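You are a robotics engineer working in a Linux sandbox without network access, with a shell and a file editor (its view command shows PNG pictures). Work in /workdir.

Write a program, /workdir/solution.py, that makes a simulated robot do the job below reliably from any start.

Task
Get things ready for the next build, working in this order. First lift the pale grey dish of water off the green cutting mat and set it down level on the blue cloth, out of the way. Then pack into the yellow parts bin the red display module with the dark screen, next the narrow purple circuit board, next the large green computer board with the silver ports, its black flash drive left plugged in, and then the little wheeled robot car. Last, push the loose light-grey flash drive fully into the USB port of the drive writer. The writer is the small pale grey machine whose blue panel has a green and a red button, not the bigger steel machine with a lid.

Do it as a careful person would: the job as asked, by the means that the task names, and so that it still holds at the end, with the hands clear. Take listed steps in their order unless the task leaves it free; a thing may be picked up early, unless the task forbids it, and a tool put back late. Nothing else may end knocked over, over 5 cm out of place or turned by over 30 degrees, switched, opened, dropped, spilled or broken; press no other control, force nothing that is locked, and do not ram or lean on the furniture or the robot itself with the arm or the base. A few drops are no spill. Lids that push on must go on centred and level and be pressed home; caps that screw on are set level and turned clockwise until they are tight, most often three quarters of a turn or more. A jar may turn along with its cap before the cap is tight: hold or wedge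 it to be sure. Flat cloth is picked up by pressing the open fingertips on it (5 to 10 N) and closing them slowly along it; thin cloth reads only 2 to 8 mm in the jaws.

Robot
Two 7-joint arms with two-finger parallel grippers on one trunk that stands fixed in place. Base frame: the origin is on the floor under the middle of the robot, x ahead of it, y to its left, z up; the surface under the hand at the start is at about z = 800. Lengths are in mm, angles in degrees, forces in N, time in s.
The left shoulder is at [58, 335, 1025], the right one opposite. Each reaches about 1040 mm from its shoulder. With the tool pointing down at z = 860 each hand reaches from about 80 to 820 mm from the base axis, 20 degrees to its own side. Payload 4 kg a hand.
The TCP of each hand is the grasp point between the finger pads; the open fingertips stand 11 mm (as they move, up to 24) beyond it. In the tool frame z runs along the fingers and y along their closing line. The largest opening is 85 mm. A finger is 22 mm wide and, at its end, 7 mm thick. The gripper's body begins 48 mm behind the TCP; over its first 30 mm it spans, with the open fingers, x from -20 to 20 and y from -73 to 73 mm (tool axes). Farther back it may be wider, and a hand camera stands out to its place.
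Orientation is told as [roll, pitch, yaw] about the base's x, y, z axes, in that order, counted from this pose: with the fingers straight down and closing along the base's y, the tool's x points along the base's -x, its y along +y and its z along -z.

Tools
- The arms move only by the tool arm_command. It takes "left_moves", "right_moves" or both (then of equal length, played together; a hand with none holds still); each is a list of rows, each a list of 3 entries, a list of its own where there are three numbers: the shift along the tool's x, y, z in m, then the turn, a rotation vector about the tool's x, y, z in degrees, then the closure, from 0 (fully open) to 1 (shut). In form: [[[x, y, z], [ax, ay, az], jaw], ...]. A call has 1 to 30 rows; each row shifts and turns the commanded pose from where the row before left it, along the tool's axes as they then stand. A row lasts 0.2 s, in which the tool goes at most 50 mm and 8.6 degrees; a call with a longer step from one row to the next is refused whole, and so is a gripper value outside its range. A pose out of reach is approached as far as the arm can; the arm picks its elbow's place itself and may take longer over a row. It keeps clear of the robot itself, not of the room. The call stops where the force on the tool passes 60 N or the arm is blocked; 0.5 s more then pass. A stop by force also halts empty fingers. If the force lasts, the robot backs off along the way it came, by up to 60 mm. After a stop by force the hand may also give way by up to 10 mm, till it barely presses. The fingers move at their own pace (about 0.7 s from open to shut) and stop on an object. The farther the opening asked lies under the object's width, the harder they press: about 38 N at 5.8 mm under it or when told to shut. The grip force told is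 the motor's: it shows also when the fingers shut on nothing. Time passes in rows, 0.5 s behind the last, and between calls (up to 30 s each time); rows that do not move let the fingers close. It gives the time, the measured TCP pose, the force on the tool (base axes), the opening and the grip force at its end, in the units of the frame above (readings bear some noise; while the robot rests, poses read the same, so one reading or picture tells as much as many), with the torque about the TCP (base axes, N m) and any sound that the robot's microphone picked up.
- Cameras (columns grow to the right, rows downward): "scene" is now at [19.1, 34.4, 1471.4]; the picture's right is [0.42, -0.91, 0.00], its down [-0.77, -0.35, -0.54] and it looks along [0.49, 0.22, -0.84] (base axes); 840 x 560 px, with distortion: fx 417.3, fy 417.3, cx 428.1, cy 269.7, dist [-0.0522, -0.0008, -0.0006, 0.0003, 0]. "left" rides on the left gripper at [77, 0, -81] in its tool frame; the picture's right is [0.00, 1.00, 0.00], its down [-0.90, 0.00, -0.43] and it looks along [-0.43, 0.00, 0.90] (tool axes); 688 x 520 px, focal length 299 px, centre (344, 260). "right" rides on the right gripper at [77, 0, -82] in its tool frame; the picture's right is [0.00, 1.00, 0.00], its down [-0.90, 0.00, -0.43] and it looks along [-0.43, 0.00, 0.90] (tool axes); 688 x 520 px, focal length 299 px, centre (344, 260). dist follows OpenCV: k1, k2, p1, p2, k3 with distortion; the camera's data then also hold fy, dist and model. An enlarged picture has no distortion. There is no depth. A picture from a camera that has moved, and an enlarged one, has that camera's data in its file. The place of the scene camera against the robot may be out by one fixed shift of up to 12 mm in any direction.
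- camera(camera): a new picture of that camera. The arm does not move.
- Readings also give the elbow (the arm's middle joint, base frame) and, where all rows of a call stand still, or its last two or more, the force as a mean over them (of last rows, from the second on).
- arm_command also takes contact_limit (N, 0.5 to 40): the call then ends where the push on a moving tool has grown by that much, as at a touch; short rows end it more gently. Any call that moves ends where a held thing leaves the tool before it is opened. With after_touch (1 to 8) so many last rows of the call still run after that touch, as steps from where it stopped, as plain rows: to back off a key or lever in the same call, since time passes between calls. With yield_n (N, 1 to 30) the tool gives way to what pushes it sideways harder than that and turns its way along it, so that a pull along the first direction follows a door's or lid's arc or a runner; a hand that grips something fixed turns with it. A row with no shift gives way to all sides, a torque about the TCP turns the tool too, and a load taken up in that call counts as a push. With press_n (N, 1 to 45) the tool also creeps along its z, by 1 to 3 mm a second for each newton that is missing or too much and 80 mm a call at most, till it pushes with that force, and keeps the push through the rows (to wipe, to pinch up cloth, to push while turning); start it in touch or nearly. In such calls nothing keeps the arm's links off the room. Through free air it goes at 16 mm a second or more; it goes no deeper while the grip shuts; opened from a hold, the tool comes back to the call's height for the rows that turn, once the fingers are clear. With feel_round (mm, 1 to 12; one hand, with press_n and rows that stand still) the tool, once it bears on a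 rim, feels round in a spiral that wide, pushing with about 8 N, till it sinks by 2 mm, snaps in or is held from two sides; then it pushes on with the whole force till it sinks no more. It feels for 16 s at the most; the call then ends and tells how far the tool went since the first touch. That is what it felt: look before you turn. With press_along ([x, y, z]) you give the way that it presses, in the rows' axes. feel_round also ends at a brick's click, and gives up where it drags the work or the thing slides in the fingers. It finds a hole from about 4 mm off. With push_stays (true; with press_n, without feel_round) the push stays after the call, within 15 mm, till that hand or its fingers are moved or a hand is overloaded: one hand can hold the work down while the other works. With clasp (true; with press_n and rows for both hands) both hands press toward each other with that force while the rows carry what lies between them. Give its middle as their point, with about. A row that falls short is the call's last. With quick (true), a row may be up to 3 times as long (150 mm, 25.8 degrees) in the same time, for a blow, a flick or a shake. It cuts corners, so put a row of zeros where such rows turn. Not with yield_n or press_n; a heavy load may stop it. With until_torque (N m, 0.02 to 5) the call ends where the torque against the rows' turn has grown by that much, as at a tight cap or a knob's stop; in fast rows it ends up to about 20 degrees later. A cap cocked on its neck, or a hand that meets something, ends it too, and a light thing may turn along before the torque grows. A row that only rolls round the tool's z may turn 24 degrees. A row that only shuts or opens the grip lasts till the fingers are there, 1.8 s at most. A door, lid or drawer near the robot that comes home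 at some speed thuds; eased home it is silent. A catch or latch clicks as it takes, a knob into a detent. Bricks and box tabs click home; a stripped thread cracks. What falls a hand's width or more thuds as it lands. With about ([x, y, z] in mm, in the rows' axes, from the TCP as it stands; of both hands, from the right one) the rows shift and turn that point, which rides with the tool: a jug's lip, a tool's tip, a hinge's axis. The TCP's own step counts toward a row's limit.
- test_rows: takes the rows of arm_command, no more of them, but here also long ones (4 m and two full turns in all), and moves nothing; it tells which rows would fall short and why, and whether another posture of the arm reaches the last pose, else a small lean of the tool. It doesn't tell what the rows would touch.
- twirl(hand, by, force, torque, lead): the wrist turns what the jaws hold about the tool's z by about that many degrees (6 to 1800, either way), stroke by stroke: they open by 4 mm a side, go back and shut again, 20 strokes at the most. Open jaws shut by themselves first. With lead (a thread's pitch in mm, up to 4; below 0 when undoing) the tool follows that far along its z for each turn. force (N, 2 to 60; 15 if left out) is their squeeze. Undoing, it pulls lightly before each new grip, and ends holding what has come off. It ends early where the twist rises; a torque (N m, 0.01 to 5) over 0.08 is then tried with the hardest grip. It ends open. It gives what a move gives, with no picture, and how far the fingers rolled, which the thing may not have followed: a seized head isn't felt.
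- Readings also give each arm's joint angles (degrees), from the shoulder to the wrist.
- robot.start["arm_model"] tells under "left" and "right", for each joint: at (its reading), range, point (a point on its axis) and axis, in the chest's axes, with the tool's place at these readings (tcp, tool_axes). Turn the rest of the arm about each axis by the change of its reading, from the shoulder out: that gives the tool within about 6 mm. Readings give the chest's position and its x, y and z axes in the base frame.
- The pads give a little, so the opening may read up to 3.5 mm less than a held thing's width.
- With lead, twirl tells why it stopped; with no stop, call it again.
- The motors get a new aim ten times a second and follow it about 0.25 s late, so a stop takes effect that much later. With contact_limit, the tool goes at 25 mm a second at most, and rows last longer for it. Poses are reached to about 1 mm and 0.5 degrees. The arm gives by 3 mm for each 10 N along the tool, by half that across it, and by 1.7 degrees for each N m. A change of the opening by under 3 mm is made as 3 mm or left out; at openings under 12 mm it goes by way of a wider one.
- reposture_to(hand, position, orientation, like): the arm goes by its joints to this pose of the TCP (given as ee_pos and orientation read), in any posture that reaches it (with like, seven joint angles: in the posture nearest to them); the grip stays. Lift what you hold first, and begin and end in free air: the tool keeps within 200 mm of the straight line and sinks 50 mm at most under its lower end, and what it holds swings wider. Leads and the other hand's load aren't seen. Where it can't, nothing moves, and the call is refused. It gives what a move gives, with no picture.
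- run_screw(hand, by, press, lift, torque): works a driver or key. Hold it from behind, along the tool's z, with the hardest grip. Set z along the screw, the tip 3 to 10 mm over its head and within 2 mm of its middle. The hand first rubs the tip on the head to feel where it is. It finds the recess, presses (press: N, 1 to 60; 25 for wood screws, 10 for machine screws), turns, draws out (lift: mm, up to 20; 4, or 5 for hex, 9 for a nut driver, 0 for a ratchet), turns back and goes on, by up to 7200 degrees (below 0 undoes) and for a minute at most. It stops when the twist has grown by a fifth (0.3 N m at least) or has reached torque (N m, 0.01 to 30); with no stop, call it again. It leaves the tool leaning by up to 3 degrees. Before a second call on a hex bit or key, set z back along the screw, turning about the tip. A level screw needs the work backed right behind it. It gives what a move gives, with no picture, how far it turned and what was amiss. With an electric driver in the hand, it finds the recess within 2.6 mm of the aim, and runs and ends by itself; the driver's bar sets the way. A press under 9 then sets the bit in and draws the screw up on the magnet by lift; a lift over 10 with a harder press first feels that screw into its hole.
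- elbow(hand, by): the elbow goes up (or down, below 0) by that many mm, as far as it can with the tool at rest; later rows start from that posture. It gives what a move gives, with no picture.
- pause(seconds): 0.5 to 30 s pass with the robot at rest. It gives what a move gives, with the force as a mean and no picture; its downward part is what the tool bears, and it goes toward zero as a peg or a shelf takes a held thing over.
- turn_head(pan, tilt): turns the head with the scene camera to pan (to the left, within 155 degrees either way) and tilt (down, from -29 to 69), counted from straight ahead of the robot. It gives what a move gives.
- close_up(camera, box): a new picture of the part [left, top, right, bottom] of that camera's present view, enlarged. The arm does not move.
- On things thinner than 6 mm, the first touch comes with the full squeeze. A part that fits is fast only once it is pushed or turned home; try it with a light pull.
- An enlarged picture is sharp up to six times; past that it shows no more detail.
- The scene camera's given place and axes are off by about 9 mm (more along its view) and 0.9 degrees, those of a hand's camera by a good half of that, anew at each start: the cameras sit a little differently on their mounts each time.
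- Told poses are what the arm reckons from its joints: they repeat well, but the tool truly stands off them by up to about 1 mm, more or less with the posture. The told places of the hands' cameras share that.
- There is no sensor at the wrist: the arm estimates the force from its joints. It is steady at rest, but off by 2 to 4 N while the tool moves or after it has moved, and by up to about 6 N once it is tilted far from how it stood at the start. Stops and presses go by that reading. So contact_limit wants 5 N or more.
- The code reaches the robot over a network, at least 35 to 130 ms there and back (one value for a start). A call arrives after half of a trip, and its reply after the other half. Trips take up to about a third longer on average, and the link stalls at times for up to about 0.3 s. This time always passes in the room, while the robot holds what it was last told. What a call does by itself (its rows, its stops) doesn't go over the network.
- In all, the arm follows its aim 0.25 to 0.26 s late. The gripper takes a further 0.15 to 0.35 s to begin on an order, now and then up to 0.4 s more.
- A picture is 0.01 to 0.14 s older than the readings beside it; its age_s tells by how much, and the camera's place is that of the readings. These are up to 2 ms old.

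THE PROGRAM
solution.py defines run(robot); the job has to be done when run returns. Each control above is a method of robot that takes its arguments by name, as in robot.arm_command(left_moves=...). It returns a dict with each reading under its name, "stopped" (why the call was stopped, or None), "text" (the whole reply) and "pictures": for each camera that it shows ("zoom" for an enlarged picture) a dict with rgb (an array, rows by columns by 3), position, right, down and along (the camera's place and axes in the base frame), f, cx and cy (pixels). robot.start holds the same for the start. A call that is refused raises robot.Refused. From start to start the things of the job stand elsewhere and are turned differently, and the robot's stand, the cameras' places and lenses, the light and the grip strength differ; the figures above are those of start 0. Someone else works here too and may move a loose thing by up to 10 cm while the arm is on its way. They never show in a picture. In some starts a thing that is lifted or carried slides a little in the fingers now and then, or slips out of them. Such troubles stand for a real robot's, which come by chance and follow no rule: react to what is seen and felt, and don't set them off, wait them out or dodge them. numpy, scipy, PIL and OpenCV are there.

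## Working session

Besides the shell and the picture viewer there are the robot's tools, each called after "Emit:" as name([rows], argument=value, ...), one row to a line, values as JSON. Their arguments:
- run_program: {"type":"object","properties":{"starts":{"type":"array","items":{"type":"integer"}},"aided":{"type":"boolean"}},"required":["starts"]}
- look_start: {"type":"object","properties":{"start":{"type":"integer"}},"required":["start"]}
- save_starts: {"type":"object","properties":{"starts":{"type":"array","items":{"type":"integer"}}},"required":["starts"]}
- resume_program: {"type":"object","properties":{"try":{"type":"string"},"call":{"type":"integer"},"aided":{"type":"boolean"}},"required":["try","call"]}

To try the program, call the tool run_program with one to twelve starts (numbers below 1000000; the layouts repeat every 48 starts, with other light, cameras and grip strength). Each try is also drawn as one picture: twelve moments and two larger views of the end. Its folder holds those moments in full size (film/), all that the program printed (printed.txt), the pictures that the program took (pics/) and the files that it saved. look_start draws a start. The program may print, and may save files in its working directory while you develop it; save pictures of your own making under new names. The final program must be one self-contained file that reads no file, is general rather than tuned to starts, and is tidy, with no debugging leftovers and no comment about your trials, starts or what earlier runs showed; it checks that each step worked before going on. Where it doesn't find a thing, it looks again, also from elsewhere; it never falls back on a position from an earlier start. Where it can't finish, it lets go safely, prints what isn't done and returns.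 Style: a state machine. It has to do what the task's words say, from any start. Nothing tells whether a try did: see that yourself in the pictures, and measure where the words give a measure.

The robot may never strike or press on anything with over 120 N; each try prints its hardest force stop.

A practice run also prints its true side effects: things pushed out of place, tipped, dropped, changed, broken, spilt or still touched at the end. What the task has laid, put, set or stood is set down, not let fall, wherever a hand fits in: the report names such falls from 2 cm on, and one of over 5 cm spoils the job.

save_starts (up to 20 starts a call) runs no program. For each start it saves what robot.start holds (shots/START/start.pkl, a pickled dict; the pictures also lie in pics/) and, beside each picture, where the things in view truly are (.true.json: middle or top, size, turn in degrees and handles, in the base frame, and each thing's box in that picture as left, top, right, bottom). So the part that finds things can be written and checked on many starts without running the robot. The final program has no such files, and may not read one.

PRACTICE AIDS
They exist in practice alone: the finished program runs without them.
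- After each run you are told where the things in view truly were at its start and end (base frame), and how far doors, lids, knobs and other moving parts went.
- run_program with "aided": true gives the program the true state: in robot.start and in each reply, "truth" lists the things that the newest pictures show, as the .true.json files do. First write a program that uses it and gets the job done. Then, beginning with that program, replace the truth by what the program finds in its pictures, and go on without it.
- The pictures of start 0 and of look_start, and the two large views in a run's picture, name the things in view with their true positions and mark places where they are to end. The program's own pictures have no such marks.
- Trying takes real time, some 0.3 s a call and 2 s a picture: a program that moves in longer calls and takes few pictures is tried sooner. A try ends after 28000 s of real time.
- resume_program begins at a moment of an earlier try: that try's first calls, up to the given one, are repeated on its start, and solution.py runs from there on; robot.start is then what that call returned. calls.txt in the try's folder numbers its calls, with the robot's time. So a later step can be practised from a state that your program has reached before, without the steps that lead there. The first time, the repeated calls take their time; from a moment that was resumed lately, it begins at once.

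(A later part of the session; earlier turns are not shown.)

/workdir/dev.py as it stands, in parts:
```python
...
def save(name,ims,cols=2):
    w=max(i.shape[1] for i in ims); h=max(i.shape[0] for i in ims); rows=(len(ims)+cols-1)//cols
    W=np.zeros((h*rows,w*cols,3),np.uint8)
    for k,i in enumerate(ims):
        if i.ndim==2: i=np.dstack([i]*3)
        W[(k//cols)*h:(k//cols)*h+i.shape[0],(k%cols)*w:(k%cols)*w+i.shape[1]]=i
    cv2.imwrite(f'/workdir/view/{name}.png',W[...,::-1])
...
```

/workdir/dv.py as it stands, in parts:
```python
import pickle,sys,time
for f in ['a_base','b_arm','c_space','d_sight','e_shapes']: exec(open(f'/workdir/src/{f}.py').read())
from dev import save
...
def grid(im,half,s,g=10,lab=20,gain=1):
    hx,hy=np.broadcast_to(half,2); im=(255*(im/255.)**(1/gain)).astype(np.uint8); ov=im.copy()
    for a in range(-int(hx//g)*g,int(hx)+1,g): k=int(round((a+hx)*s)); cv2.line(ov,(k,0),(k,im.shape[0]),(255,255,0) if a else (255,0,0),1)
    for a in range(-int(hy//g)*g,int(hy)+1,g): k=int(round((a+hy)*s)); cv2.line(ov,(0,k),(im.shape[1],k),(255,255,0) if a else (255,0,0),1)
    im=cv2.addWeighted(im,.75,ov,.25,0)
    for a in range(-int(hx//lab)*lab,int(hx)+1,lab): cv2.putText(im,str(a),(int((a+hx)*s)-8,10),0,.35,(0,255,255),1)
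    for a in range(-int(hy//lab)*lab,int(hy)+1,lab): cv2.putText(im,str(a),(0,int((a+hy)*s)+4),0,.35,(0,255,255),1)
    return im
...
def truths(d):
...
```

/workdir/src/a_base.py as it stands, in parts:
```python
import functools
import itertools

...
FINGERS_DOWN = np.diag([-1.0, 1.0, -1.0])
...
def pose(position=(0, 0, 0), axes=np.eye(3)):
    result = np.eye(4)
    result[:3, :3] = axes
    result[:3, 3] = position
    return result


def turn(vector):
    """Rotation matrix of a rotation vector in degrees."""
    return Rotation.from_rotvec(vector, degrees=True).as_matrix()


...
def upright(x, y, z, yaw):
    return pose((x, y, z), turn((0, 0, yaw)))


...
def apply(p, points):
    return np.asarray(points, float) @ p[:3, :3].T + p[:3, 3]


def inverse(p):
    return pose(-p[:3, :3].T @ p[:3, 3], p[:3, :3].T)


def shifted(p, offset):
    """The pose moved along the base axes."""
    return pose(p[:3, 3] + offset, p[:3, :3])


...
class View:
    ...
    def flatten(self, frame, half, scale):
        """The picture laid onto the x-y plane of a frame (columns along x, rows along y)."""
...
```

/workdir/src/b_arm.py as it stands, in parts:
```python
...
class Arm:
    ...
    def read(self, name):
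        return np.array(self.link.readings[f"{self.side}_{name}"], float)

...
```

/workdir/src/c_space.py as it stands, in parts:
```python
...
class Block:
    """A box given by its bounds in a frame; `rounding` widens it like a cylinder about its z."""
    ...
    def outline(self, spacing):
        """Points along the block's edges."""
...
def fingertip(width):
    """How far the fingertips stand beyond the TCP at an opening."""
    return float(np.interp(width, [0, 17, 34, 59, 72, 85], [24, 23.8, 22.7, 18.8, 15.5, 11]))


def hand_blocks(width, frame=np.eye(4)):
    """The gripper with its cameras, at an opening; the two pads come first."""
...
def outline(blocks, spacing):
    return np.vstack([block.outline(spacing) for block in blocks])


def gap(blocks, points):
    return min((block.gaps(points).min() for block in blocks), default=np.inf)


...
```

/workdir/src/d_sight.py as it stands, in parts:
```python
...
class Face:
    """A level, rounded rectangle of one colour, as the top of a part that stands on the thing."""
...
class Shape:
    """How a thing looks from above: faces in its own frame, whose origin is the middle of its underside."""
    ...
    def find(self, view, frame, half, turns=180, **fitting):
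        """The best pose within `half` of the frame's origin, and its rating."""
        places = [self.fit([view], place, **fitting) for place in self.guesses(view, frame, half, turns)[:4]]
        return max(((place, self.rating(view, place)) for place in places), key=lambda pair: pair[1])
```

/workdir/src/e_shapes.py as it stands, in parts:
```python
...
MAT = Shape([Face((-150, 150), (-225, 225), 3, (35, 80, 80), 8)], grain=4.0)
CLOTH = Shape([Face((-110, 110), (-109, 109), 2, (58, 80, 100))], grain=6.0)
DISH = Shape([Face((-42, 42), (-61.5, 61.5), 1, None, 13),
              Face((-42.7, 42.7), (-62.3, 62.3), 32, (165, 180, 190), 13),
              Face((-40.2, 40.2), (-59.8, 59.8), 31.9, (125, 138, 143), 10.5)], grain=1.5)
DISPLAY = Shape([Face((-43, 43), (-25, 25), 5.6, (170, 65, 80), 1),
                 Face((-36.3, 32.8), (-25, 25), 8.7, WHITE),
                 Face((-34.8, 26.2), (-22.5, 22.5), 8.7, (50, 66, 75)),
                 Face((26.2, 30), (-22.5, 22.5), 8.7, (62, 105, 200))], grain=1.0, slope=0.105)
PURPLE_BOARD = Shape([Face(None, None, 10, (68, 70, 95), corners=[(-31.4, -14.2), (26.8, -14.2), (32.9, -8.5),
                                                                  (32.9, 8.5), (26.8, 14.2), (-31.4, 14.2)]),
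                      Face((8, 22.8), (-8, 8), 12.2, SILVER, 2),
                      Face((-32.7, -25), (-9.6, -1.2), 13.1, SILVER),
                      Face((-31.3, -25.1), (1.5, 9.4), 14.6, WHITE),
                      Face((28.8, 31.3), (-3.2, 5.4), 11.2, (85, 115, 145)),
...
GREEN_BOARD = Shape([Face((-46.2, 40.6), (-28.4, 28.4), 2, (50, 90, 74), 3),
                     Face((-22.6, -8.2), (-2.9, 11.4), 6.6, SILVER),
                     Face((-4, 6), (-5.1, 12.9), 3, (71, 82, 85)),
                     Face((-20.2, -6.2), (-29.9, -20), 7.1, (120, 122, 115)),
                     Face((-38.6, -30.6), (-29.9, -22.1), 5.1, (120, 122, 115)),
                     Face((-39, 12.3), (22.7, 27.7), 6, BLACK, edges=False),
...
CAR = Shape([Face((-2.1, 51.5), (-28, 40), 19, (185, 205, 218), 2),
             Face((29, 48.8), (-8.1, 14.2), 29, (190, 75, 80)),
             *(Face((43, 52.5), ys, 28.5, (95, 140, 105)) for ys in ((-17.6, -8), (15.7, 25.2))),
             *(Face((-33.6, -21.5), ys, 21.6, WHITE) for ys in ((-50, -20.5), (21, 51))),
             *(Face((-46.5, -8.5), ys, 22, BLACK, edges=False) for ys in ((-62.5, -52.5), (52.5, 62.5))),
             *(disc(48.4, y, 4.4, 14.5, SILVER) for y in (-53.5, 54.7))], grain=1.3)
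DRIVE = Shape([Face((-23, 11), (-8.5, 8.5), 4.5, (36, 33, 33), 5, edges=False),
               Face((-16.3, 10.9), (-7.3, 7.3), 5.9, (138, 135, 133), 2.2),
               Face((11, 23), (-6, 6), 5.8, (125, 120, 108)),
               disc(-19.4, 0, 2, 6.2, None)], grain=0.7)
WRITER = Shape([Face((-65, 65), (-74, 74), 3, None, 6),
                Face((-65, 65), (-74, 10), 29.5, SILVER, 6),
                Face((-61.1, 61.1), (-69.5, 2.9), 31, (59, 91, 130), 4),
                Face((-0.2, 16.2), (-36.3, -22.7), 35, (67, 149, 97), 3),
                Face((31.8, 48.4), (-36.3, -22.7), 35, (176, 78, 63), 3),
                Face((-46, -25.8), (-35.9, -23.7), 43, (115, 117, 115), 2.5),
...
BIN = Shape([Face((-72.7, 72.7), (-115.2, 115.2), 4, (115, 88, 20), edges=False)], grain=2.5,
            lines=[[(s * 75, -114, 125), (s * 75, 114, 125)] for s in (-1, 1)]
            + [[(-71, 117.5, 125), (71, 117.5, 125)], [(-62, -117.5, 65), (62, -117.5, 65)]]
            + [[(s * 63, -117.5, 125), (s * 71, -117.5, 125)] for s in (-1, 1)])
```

View /workdir/view/a.png

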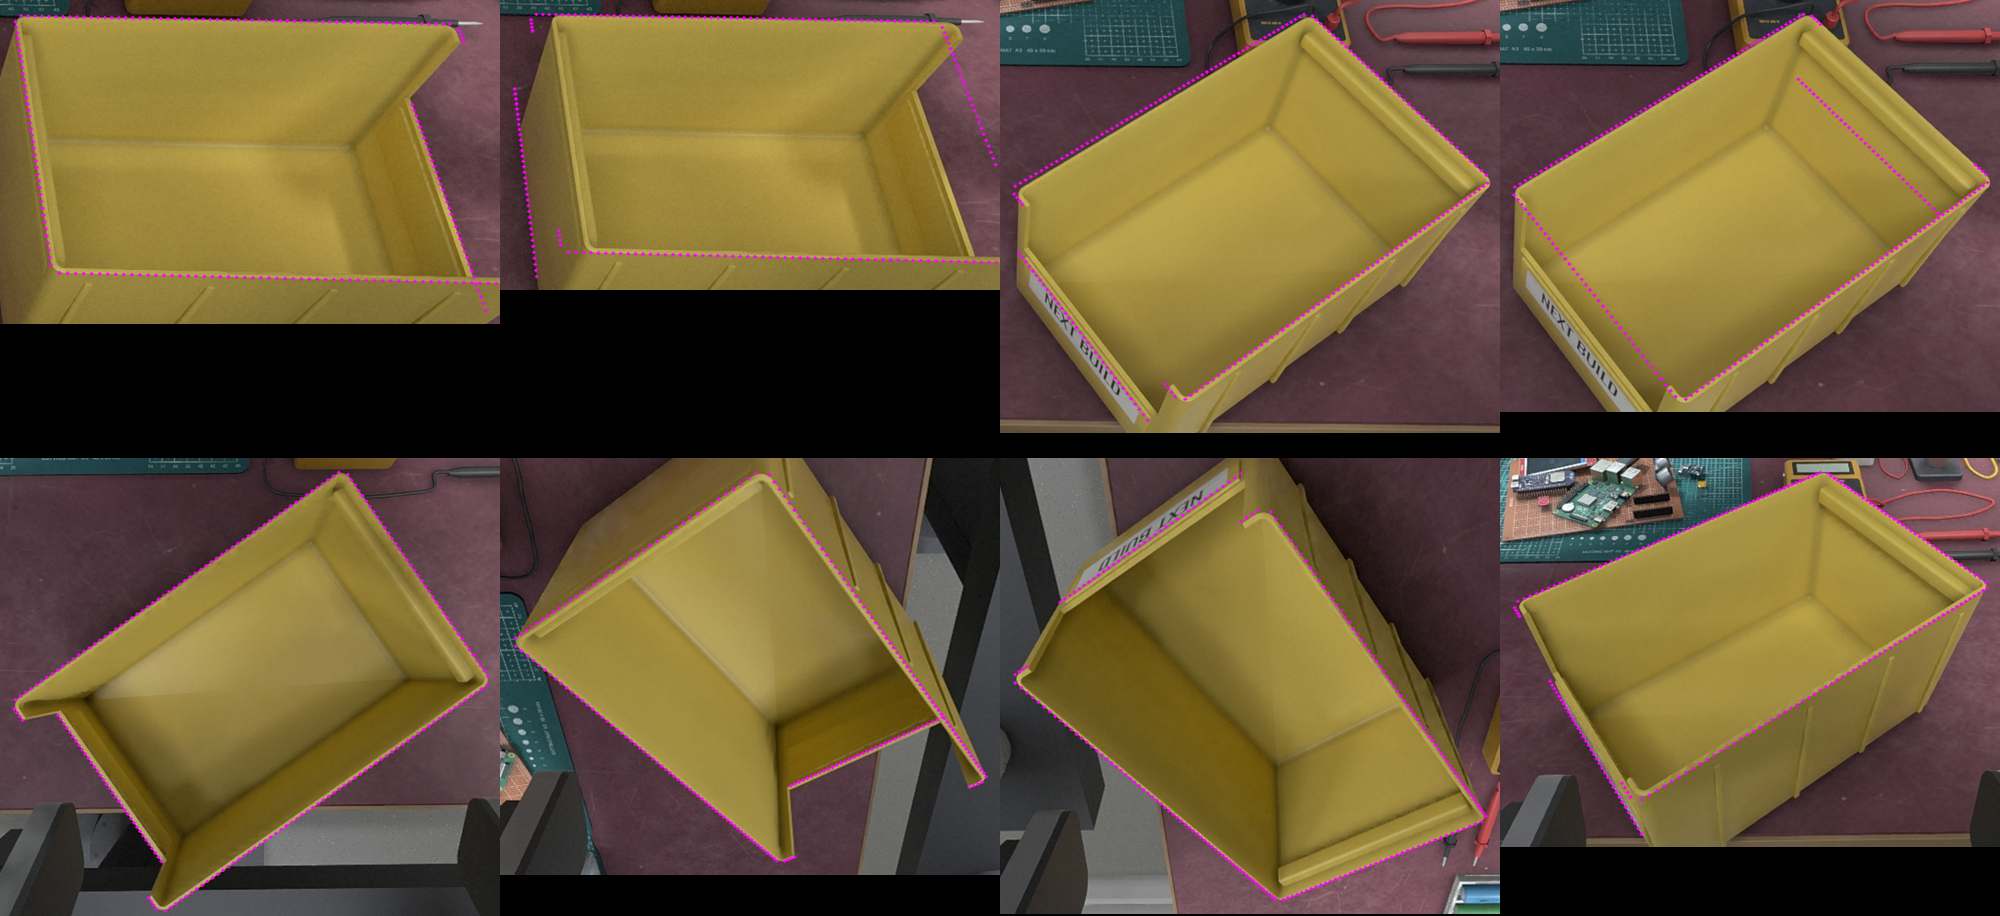

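```bash
cd /workdir && python - <<'E'
s=open('src/e_shapes.py').read()
i=s.index('BIN = ')
s=s[:i]+'''BIN = Shape([Face((-68, 68), (-110.5, 110.5), 4, (125, 98, 24), edges=False)], grain=2.0, lines=[
    *([(s * x, -113, 125), (s * x, 113, 125)] for s in (-1, 1) for x in (72.5, 75)),
    *([(-70, y, z), (70, y, z)] for y, z in ((117.5, 125), (115, 125))),
    [(-62, -116.3, 65), (62, -116.3, 65)],
    *([(s * 63, -117.5, 125), end] for s in (-1, 1) for end in ((s * 71, -117.5, 125), (s * 63, -116.3, 65)))])
'''
open('src/e_shapes.py','w').write(s)
E
cat > src/f_things.py <<'E'


# ---------------------------------------------------------------- the things and the room

FLOOR, RIM = 4.0, 125.0
Grip = collections.namedtuple("Grip", "pose width opening")


def grip(x, y, lowest, width, opening, yaw, tilt=0):
    """A hold from above in a thing's frame; tilt raises the camera's side of the hand."""
    axes = turn((0, 0, yaw)) @ turn((0, tilt, 0)) @ FINGERS_DOWN
    tip = np.array([x, y, lowest + 8 * abs(np.sin(np.radians(tilt)))])
    return Grip(pose(tip - fingertip(width) * axes[:, 2], axes), width, opening)


class Thing:
    """Something to be found: its look, its bulk, the ways to hold it and its last known pose."""

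    def __init__(self, name, shape, solids=(), grips=(), berth=None, sure=0.4):
        self.name, self.shape, self.solids, self.grips, self.berth, self.sure = name, shape, solids, grips, berth, sure
        self.points = outline(self.blocks(np.eye(4)), 8) if solids else shape.points
        self.pose = None

    def blocks(self, place):
        return [Block(place, *bounds) for bounds in self.solids]


def bin_walls(place):
    """The bin's walls as blocks; the rear one is as thick as its ledge."""
    front = place @ pose((0, -110.5, FLOOR), turn((2.2, 0, 0)))
    walls = [Block(place, (-75, 75), (104, 118), (0, RIM)), Block(front, (-75, 75), (-6, 0), (0, 62))]
    for s in (-1, 1):
        side = place @ pose((s * 68, 0, FLOOR), turn((0, s * 2.2, 0)))
        walls += [Block(side, (0, s * 7), (-118, 118), (0, RIM - FLOOR)),
                  Block(front, (s * 63, s * 75), (-6, 0), (0, RIM - FLOOR))]
    return walls


def make_things():
    """A berth is (place along the bin, roll of the hand away from the nearer end wall)."""
    return types.SimpleNamespace(
        mat=Thing("cutting mat", MAT, sure=0.3),
        cloth=Thing("blue cloth", CLOTH),
        bin=Thing("parts bin", BIN, [((-76, 76), (-118, 118), (0, RIM + 1))], sure=0.3),
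        writer=Thing("drive writer", WRITER, [((-65, 65), (-74, 74), (0, 35)), ((-65, 65), (3, 74), (0, 78)),
                                              ((-46, -26), (-36, -24), (0, 43))], sure=0.38),
        dish=Thing("dish of water", DISH, [((-43, 43), (-62.5, 62.5), (0, 32))],
                   [grip(s * 41.5, 0, 13, 2.5, 24, yaw) for s in (-1, 1) for yaw in (90, -90)]),
        display=Thing("display module", DISPLAY, [((-43, 43), (-25, 25), (0, 12.5))],
                      [grip(x, 0, 3, 50, 57, yaw, tilt) for x in (0, 20, 25, 30, 35) for yaw in (0, 180)
                       for tilt in (14, 22)], berth=(55, 10)),
        purple=Thing("purple circuit board", PURPLE_BOARD,
                     [((-33, 27), (-14.2, 14.2), (0, 14.6)), ((27, 33), (-11, 11), (0, 11))],
                     [grip(x, 0, 4, 28.4, 37, yaw, tilt) for x in (-10, 0, 10) for yaw in (0, 180)
                      for tilt in (14, 22)], berth=(-84, -22)),
        green=Thing("green computer board", GREEN_BOARD,
                    [((-46.2, 40.6), (-28.4, 28.4), (0, 2)), ((-44, 22), (-30, 27.7), (0, 11)),
                     ((22, 44), (-24.5, 26.6), (0, 18)), ((44, 78), (-8, 10), (9, 18))],
                    [grip(34, 1, 4.5, 51, 62, yaw, tilt) for yaw in (0, 180) for tilt in (14, 22)], berth=(-20, 0)),
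        car=Thing("robot car", CAR, [((-66, 54), (-50, 50), (8, 14)), ((0, 54), (-62, 62), (0, 14)),
                                     ((-46.5, -8.5), (-62.5, 62.5), (0, 38)), ((-2, 52), (-28, 40), (14, 30))],
                  [grip(x, 6, 14.5, 68, 78, yaw, tilt) for x in (12, 22) for yaw in (0, 180) for tilt in (0, 8)],
                  berth=(10, 0), sure=0.3),
        drive=Thing("flash drive", DRIVE, [((-23, 11), (-8.5, 8.5), (0, 7)), ((11, 23), (-6, 6), (1.2, 5.8))], sure=0.56))
E
sed -i 's/^import functools/import collections\nimport functools/; s/^import itertools$/import itertools\nimport types/' src/a_base.py
sed -i "s/'e_shapes'\]/'e_shapes','f_things']/" dv.py
cat > /tmp/a.py <<'E'
exec(open('/workdir/dv.py').read())
th=make_things(); T=truths('start0'); W=bin_walls(np.eye(4))
nb={'display':th.purple.blocks(T['mcu'])+th.green.blocks(T['sbc']),'purple':th.green.blocks(T['sbc'])+[Block(upright(607,42,807,-79),(-6,6),(-8,8),(0,4))],'green':[Block(upright(648,-81,807,-79),(-10,10),(-23,23),(0,22))],'car':th.dish.blocks(T['dish'])}
for n,k,z0 in [('display','disp',0),('purple','mcu',0),('green','sbc',0),('car','car',15)]:
    t=getattr(th,n); print(n)
    for g in t.grips:
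        hp=outline(hand_blocks(g.opening,g.pose),5); pick=gap(nb[n],apply(T[k],hp)); out=''
        hp=outline(hand_blocks(g.opening,g.pose),10)
        for yaw in (90,-90):
            y,roll=t.berth; R=pose((0,y,0),turn((roll,0,0))@turn((0,0,yaw))); R[2,3]=FLOOR+z0-apply(R,t.points)[:,2].min()
            c=[(min(gap(W,apply(shifted(R,(x,0,0)),hp)),gap(W,apply(shifted(R,(x,0,0)),t.points))),x) for x in range(-40,41,2)]
            out+=' | %5.1f x=%3d lowtip %.1f'%(*max(c),apply(R,hp)[:,2].min()-FLOOR)
        print('  tip x %5.1f cam %+d tilt %2d pick %5.1f'%(apply(g.pose,(0,0,fingertip(g.width)))[0],np.sign(g.pose[0,0]),round(np.degrees(np.arcsin(g.pose[2,0]))),pick),out)
E
python /tmp/a.py
```

```text
display
  tip x   0.0 cam -1 tilt 14 pick  -4.7  |  -3.8 x= 40 lowtip 12.6 |   6.4 x=  0 lowtip 8.9
  tip x   0.0 cam -1 tilt 22 pick  -4.6  |  -5.7 x= 40 lowtip 12.2 |   6.1 x=  0 lowtip 8.5
  tip x   0.0 cam +1 tilt 14 pick  -5.0  |   6.4 x=  0 lowtip 8.9 |  -3.8 x= 40 lowtip 12.6
  tip x   0.0 cam +1 tilt 22 pick  -5.4  |   6.1 x=  0 lowtip 8.5 |  -5.7 x= 40 lowtip 12.2
  tip x  20.0 cam -1 tilt 14 pick  -2.9  |  -4.3 x= 40 lowtip 16.1 |   6.3 x=  0 lowtip 5.4
  tip x  20.0 cam -1 tilt 22 pick  -2.3  |  -6.4 x= 40 lowtip 15.6 |   6.0 x=  0 lowtip 5.0
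  tip x  20.0 cam +1 tilt 14 pick  -4.4  |   6.5 x=  0 lowtip 12.3 |   6.7 x=  0 lowtip 9.2
  tip x  20.0 cam +1 tilt 22 pick  -4.4  |   6.3 x=  0 lowtip 11.9 |  -5.6 x= 40 lowtip 8.7
  tip x  25.0 cam -1 tilt 14 pick  -1.1  |  -2.1 x= 20 lowtip 17.0 |   6.2 x=  0 lowtip 4.5
  tip x  25.0 cam -1 tilt 22 pick  -0.6  |  -6.9 x=-18 lowtip 16.5 |   6.0 x=  0 lowtip 4.1
  tip x  25.0 cam +1 tilt 14 pick  -1.4  |   6.6 x=  0 lowtip 13.2 |   6.7 x=  0 lowtip 8.3
  tip x  25.0 cam +1 tilt 22 pick  -1.7  |   6.3 x=  0 lowtip 12.8 |  -2.7 x= 40 lowtip 7.8
  tip x  30.0 cam -1 tilt 14 pick  -2.8  |  -6.5 x=-28 lowtip 17.9 |   6.2 x=  0 lowtip 3.6
  tip x  30.0 cam -1 tilt 22 pick  -3.7  |  -6.5 x= 40 lowtip 17.4 |   5.9 x=  0 lowtip 3.3
  tip x  30.0 cam +1 tilt 14 pick  -0.6  |   6.6 x=  0 lowtip 14.1 |   6.7 x=  0 lowtip 7.4
  tip x  30.0 cam +1 tilt 22 pick  -0.9  |   6.3 x=  0 lowtip 13.7 |   2.2 x=  4 lowtip 6.9
  tip x  35.0 cam -1 tilt 14 pick  -5.8  |  -6.7 x= 40 lowtip 18.7 |   6.2 x=  0 lowtip 2.8
  tip x  35.0 cam -1 tilt 22 pick  -6.3  |  -5.6 x= 40 lowtip 18.2 |   5.9 x=  0 lowtip 2.4
  tip x  35.0 cam +1 tilt 14 pick  -3.2  |   5.8 x=  0 lowtip 14.9 |   6.7 x=  0 lowtip 6.6
  tip x  35.0 cam +1 tilt 22 pick  -2.1  |   6.4 x=  0 lowtip 14.5 |   6.6 x=  0 lowtip 6.1
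purple
  tip x -10.0 cam -1 tilt 14 pick   0.1  |  -2.9 x= 38 lowtip 15.8 |  -2.9 x= 38 lowtip 13.4
  tip x -10.0 cam -1 tilt 22 pick  -0.4  |  -2.9 x= 26 lowtip 15.6 |  -2.9 x= 38 lowtip 15.9
  tip x -10.0 cam +1 tilt 14 pick   3.8  |  -2.9 x= 38 lowtip 20.9 |  -2.9 x= 26 lowtip 8.3
  tip x -10.0 cam +1 tilt 22 pick   5.0  |  -2.9 x= 38 lowtip 23.4 |  -2.9 x= 14 lowtip 8.1
  tip x   0.0 cam -1 tilt 14 pick   1.4  |  -2.9 x= 26 lowtip 12.1 |  -2.9 x= 38 lowtip 17.2
  tip x   0.0 cam -1 tilt 22 pick   1.4  |  -2.9 x= 14 lowtip 11.8 |  -2.9 x= 38 lowtip 19.7
  tip x   0.0 cam +1 tilt 14 pick   1.2  |  -2.9 x= 38 lowtip 17.2 |  -2.9 x= 26 lowtip 12.1
  tip x   0.0 cam +1 tilt 22 pick   1.3  |  -2.9 x= 38 lowtip 19.7 |  -2.9 x= 14 lowtip 11.8
  tip x  10.0 cam -1 tilt 14 pick   1.2  |  -2.9 x= 26 lowtip 8.3 |  -2.9 x= 38 lowtip 20.9
  tip x  10.0 cam -1 tilt 22 pick   0.8  |  -2.9 x= 14 lowtip 8.1 |  -2.9 x= 38 lowtip 23.4
  tip x  10.0 cam +1 tilt 14 pick   0.1  |  -2.9 x= 38 lowtip 13.4 |  -2.9 x= 38 lowtip 15.8
  tip x  10.0 cam +1 tilt 22 pick  -0.4  |  -2.9 x= 38 lowtip 15.9 |  -2.9 x= 26 lowtip 15.6
green
  tip x  34.0 cam -1 tilt 14 pick  -1.3  |   5.6 x=  0 lowtip 5.7 |   5.6 x= -2 lowtip 5.7
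  tip x  34.0 cam -1 tilt 22 pick  -2.2  |  -5.3 x= 40 lowtip 5.2 |   5.4 x= -2 lowtip 5.2
  tip x  34.0 cam +1 tilt 14 pick   2.4  |   5.6 x=  2 lowtip 5.7 |   5.6 x=  0 lowtip 5.7
  tip x  34.0 cam +1 tilt 22 pick   3.3  |   5.4 x=  2 lowtip 5.2 |   5.4 x= -2 lowtip 5.2
car
  tip x  12.0 cam -1 tilt  0 pick  47.7  |   0.1 x=  6 lowtip 32.6 |   0.1 x= -6 lowtip 32.6
  tip x  12.0 cam -1 tilt  8 pick  46.4  |   0.1 x=  6 lowtip 32.1 |   0.1 x= -6 lowtip 32.1
  tip x  12.0 cam +1 tilt  0 pick  47.7  |   0.1 x=  6 lowtip 32.6 |   0.1 x= -6 lowtip 32.6
  tip x  12.0 cam +1 tilt  8 pick  48.0  |   0.1 x=  6 lowtip 32.1 |   0.1 x= -6 lowtip 32.1
  tip x  22.0 cam -1 tilt  0 pick  47.3  |   0.1 x=  6 lowtip 32.6 |   0.1 x= -6 lowtip 32.6
  tip x  22.0 cam -1 tilt  8 pick  46.1  |   0.1 x=  6 lowtip 32.1 |   0.1 x= -6 lowtip 32.1
  tip x  22.0 cam +1 tilt  0 pick  47.3  |   0.1 x=  6 lowtip 32.6 |   0.1 x= -6 lowtip 32.6
  tip x  22.0 cam +1 tilt  8 pick  47.6  |   0.1 x=  6 lowtip 32.1 |   0.1 x= -6 lowtip 32.1
```

```bash
cd /workdir && sed -i 's/for yaw in (90,-90):/for yaw in (0,):/' /tmp/a.py && cat >> /tmp/a.py <<'E'
d='runs/010_start1/'; T=truths(d); v=V(d+'disp_1.pkl')
P={k:SH[k][0].find(v,T[k],8,turns=5)[0] for k in ('disp','mcu','sbc')}
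for k in ('mcu','sbc'): print(k,d6(inverse(P['disp'])@P[k]))
v2=V(d+'sbc_1.pkl'); P2={k:SH[k][0].find(v2,T[k],8,turns=5)[0] for k in ('disp','mcu','sbc')}
for k in ('mcu','sbc'): print(k,d6(inverse(P2['disp'])@P2[k]))
save('a',[grid(v2.flatten(P2['disp']@pose((28,-35,z)),(32,24),12)[0],(32,24),12,5,10) for z in (2,10,16)],3)
E
python /tmp/a.py | awk 'NR>0' | grep -v "tilt 22" 
```

```text
display
  tip x   0.0 cam -1 tilt 14 pick  -4.7  |   0.8 x=-12 lowtip 1.5
  tip x   0.0 cam +1 tilt 14 pick  -5.0  |   0.8 x= 24 lowtip 1.5
  tip x  20.0 cam -1 tilt 14 pick  -2.9  |  -0.4 x=-18 lowtip 1.5
  tip x  20.0 cam +1 tilt 14 pick  -4.4  |   0.8 x= 24 lowtip 1.5
  tip x  25.0 cam -1 tilt 14 pick  -1.1  |  -0.3 x=-22 lowtip 1.5
  tip x  25.0 cam +1 tilt 14 pick  -1.4  |   0.8 x= 24 lowtip 1.5
  tip x  30.0 cam -1 tilt 14 pick  -2.8  |  -0.6 x=-40 lowtip 1.5
  tip x  30.0 cam +1 tilt 14 pick  -0.6  |   0.8 x= 24 lowtip 1.5
  tip x  35.0 cam -1 tilt 14 pick  -5.8  |  -0.8 x=-32 lowtip 1.5
  tip x  35.0 cam +1 tilt 14 pick  -3.2  |   0.8 x= 22 lowtip 1.5
purple
  tip x -10.0 cam -1 tilt 14 pick   0.1  |   2.2 x=-18 lowtip -0.5
  tip x -10.0 cam +1 tilt 14 pick   3.8  |   1.2 x= 32 lowtip -0.5
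  tip x   0.0 cam -1 tilt 14 pick   1.4  |   2.2 x=-28 lowtip -0.5
  tip x   0.0 cam +1 tilt 14 pick   1.2  |   2.2 x= 32 lowtip -0.5
  tip x  10.0 cam -1 tilt 14 pick   1.2  |   1.2 x=-32 lowtip -0.5
  tip x  10.0 cam +1 tilt 14 pick   0.1  |   2.2 x= 32 lowtip -0.5
green
  tip x  34.0 cam -1 tilt 14 pick  -1.3  |  -0.8 x=-10 lowtip 5.7
  tip x  34.0 cam +1 tilt 14 pick   2.4  |   5.8 x=-16 lowtip 5.7
car
  tip x  12.0 cam -1 tilt  0 pick  47.7  |   7.1 x=  6 lowtip 32.6
  tip x  12.0 cam -1 tilt  8 pick  46.4  |   2.6 x= 12 lowtip 32.1
  tip x  12.0 cam +1 tilt  0 pick  47.7  |   8.6 x=  6 lowtip 32.6
  tip x  12.0 cam +1 tilt  8 pick  48.0  |   8.6 x=  6 lowtip 32.1
  tip x  22.0 cam -1 tilt  0 pick  47.3  |   8.1 x=  6 lowtip 32.6
  tip x  22.0 cam -1 tilt  8 pick  46.1  |   4.2 x= 10 lowtip 32.1
  tip x  22.0 cam +1 tilt  0 pick  47.3  |   8.6 x=  6 lowtip 32.6
  tip x  22.0 cam +1 tilt  8 pick  47.6  |   8.6 x=  6 lowtip 32.1
mcu [-14.71 -43.89   0.25   0.01  -0.07  -1.43]
sbc [ 41.62 -78.     0.37   0.01  -0.04  48.96]
mcu [-14.64 -44.36  -0.76  -0.02  -0.01  -1.02]
sbc [ 42.39 -77.86  -0.53  -0.03   0.02  49.77]
```

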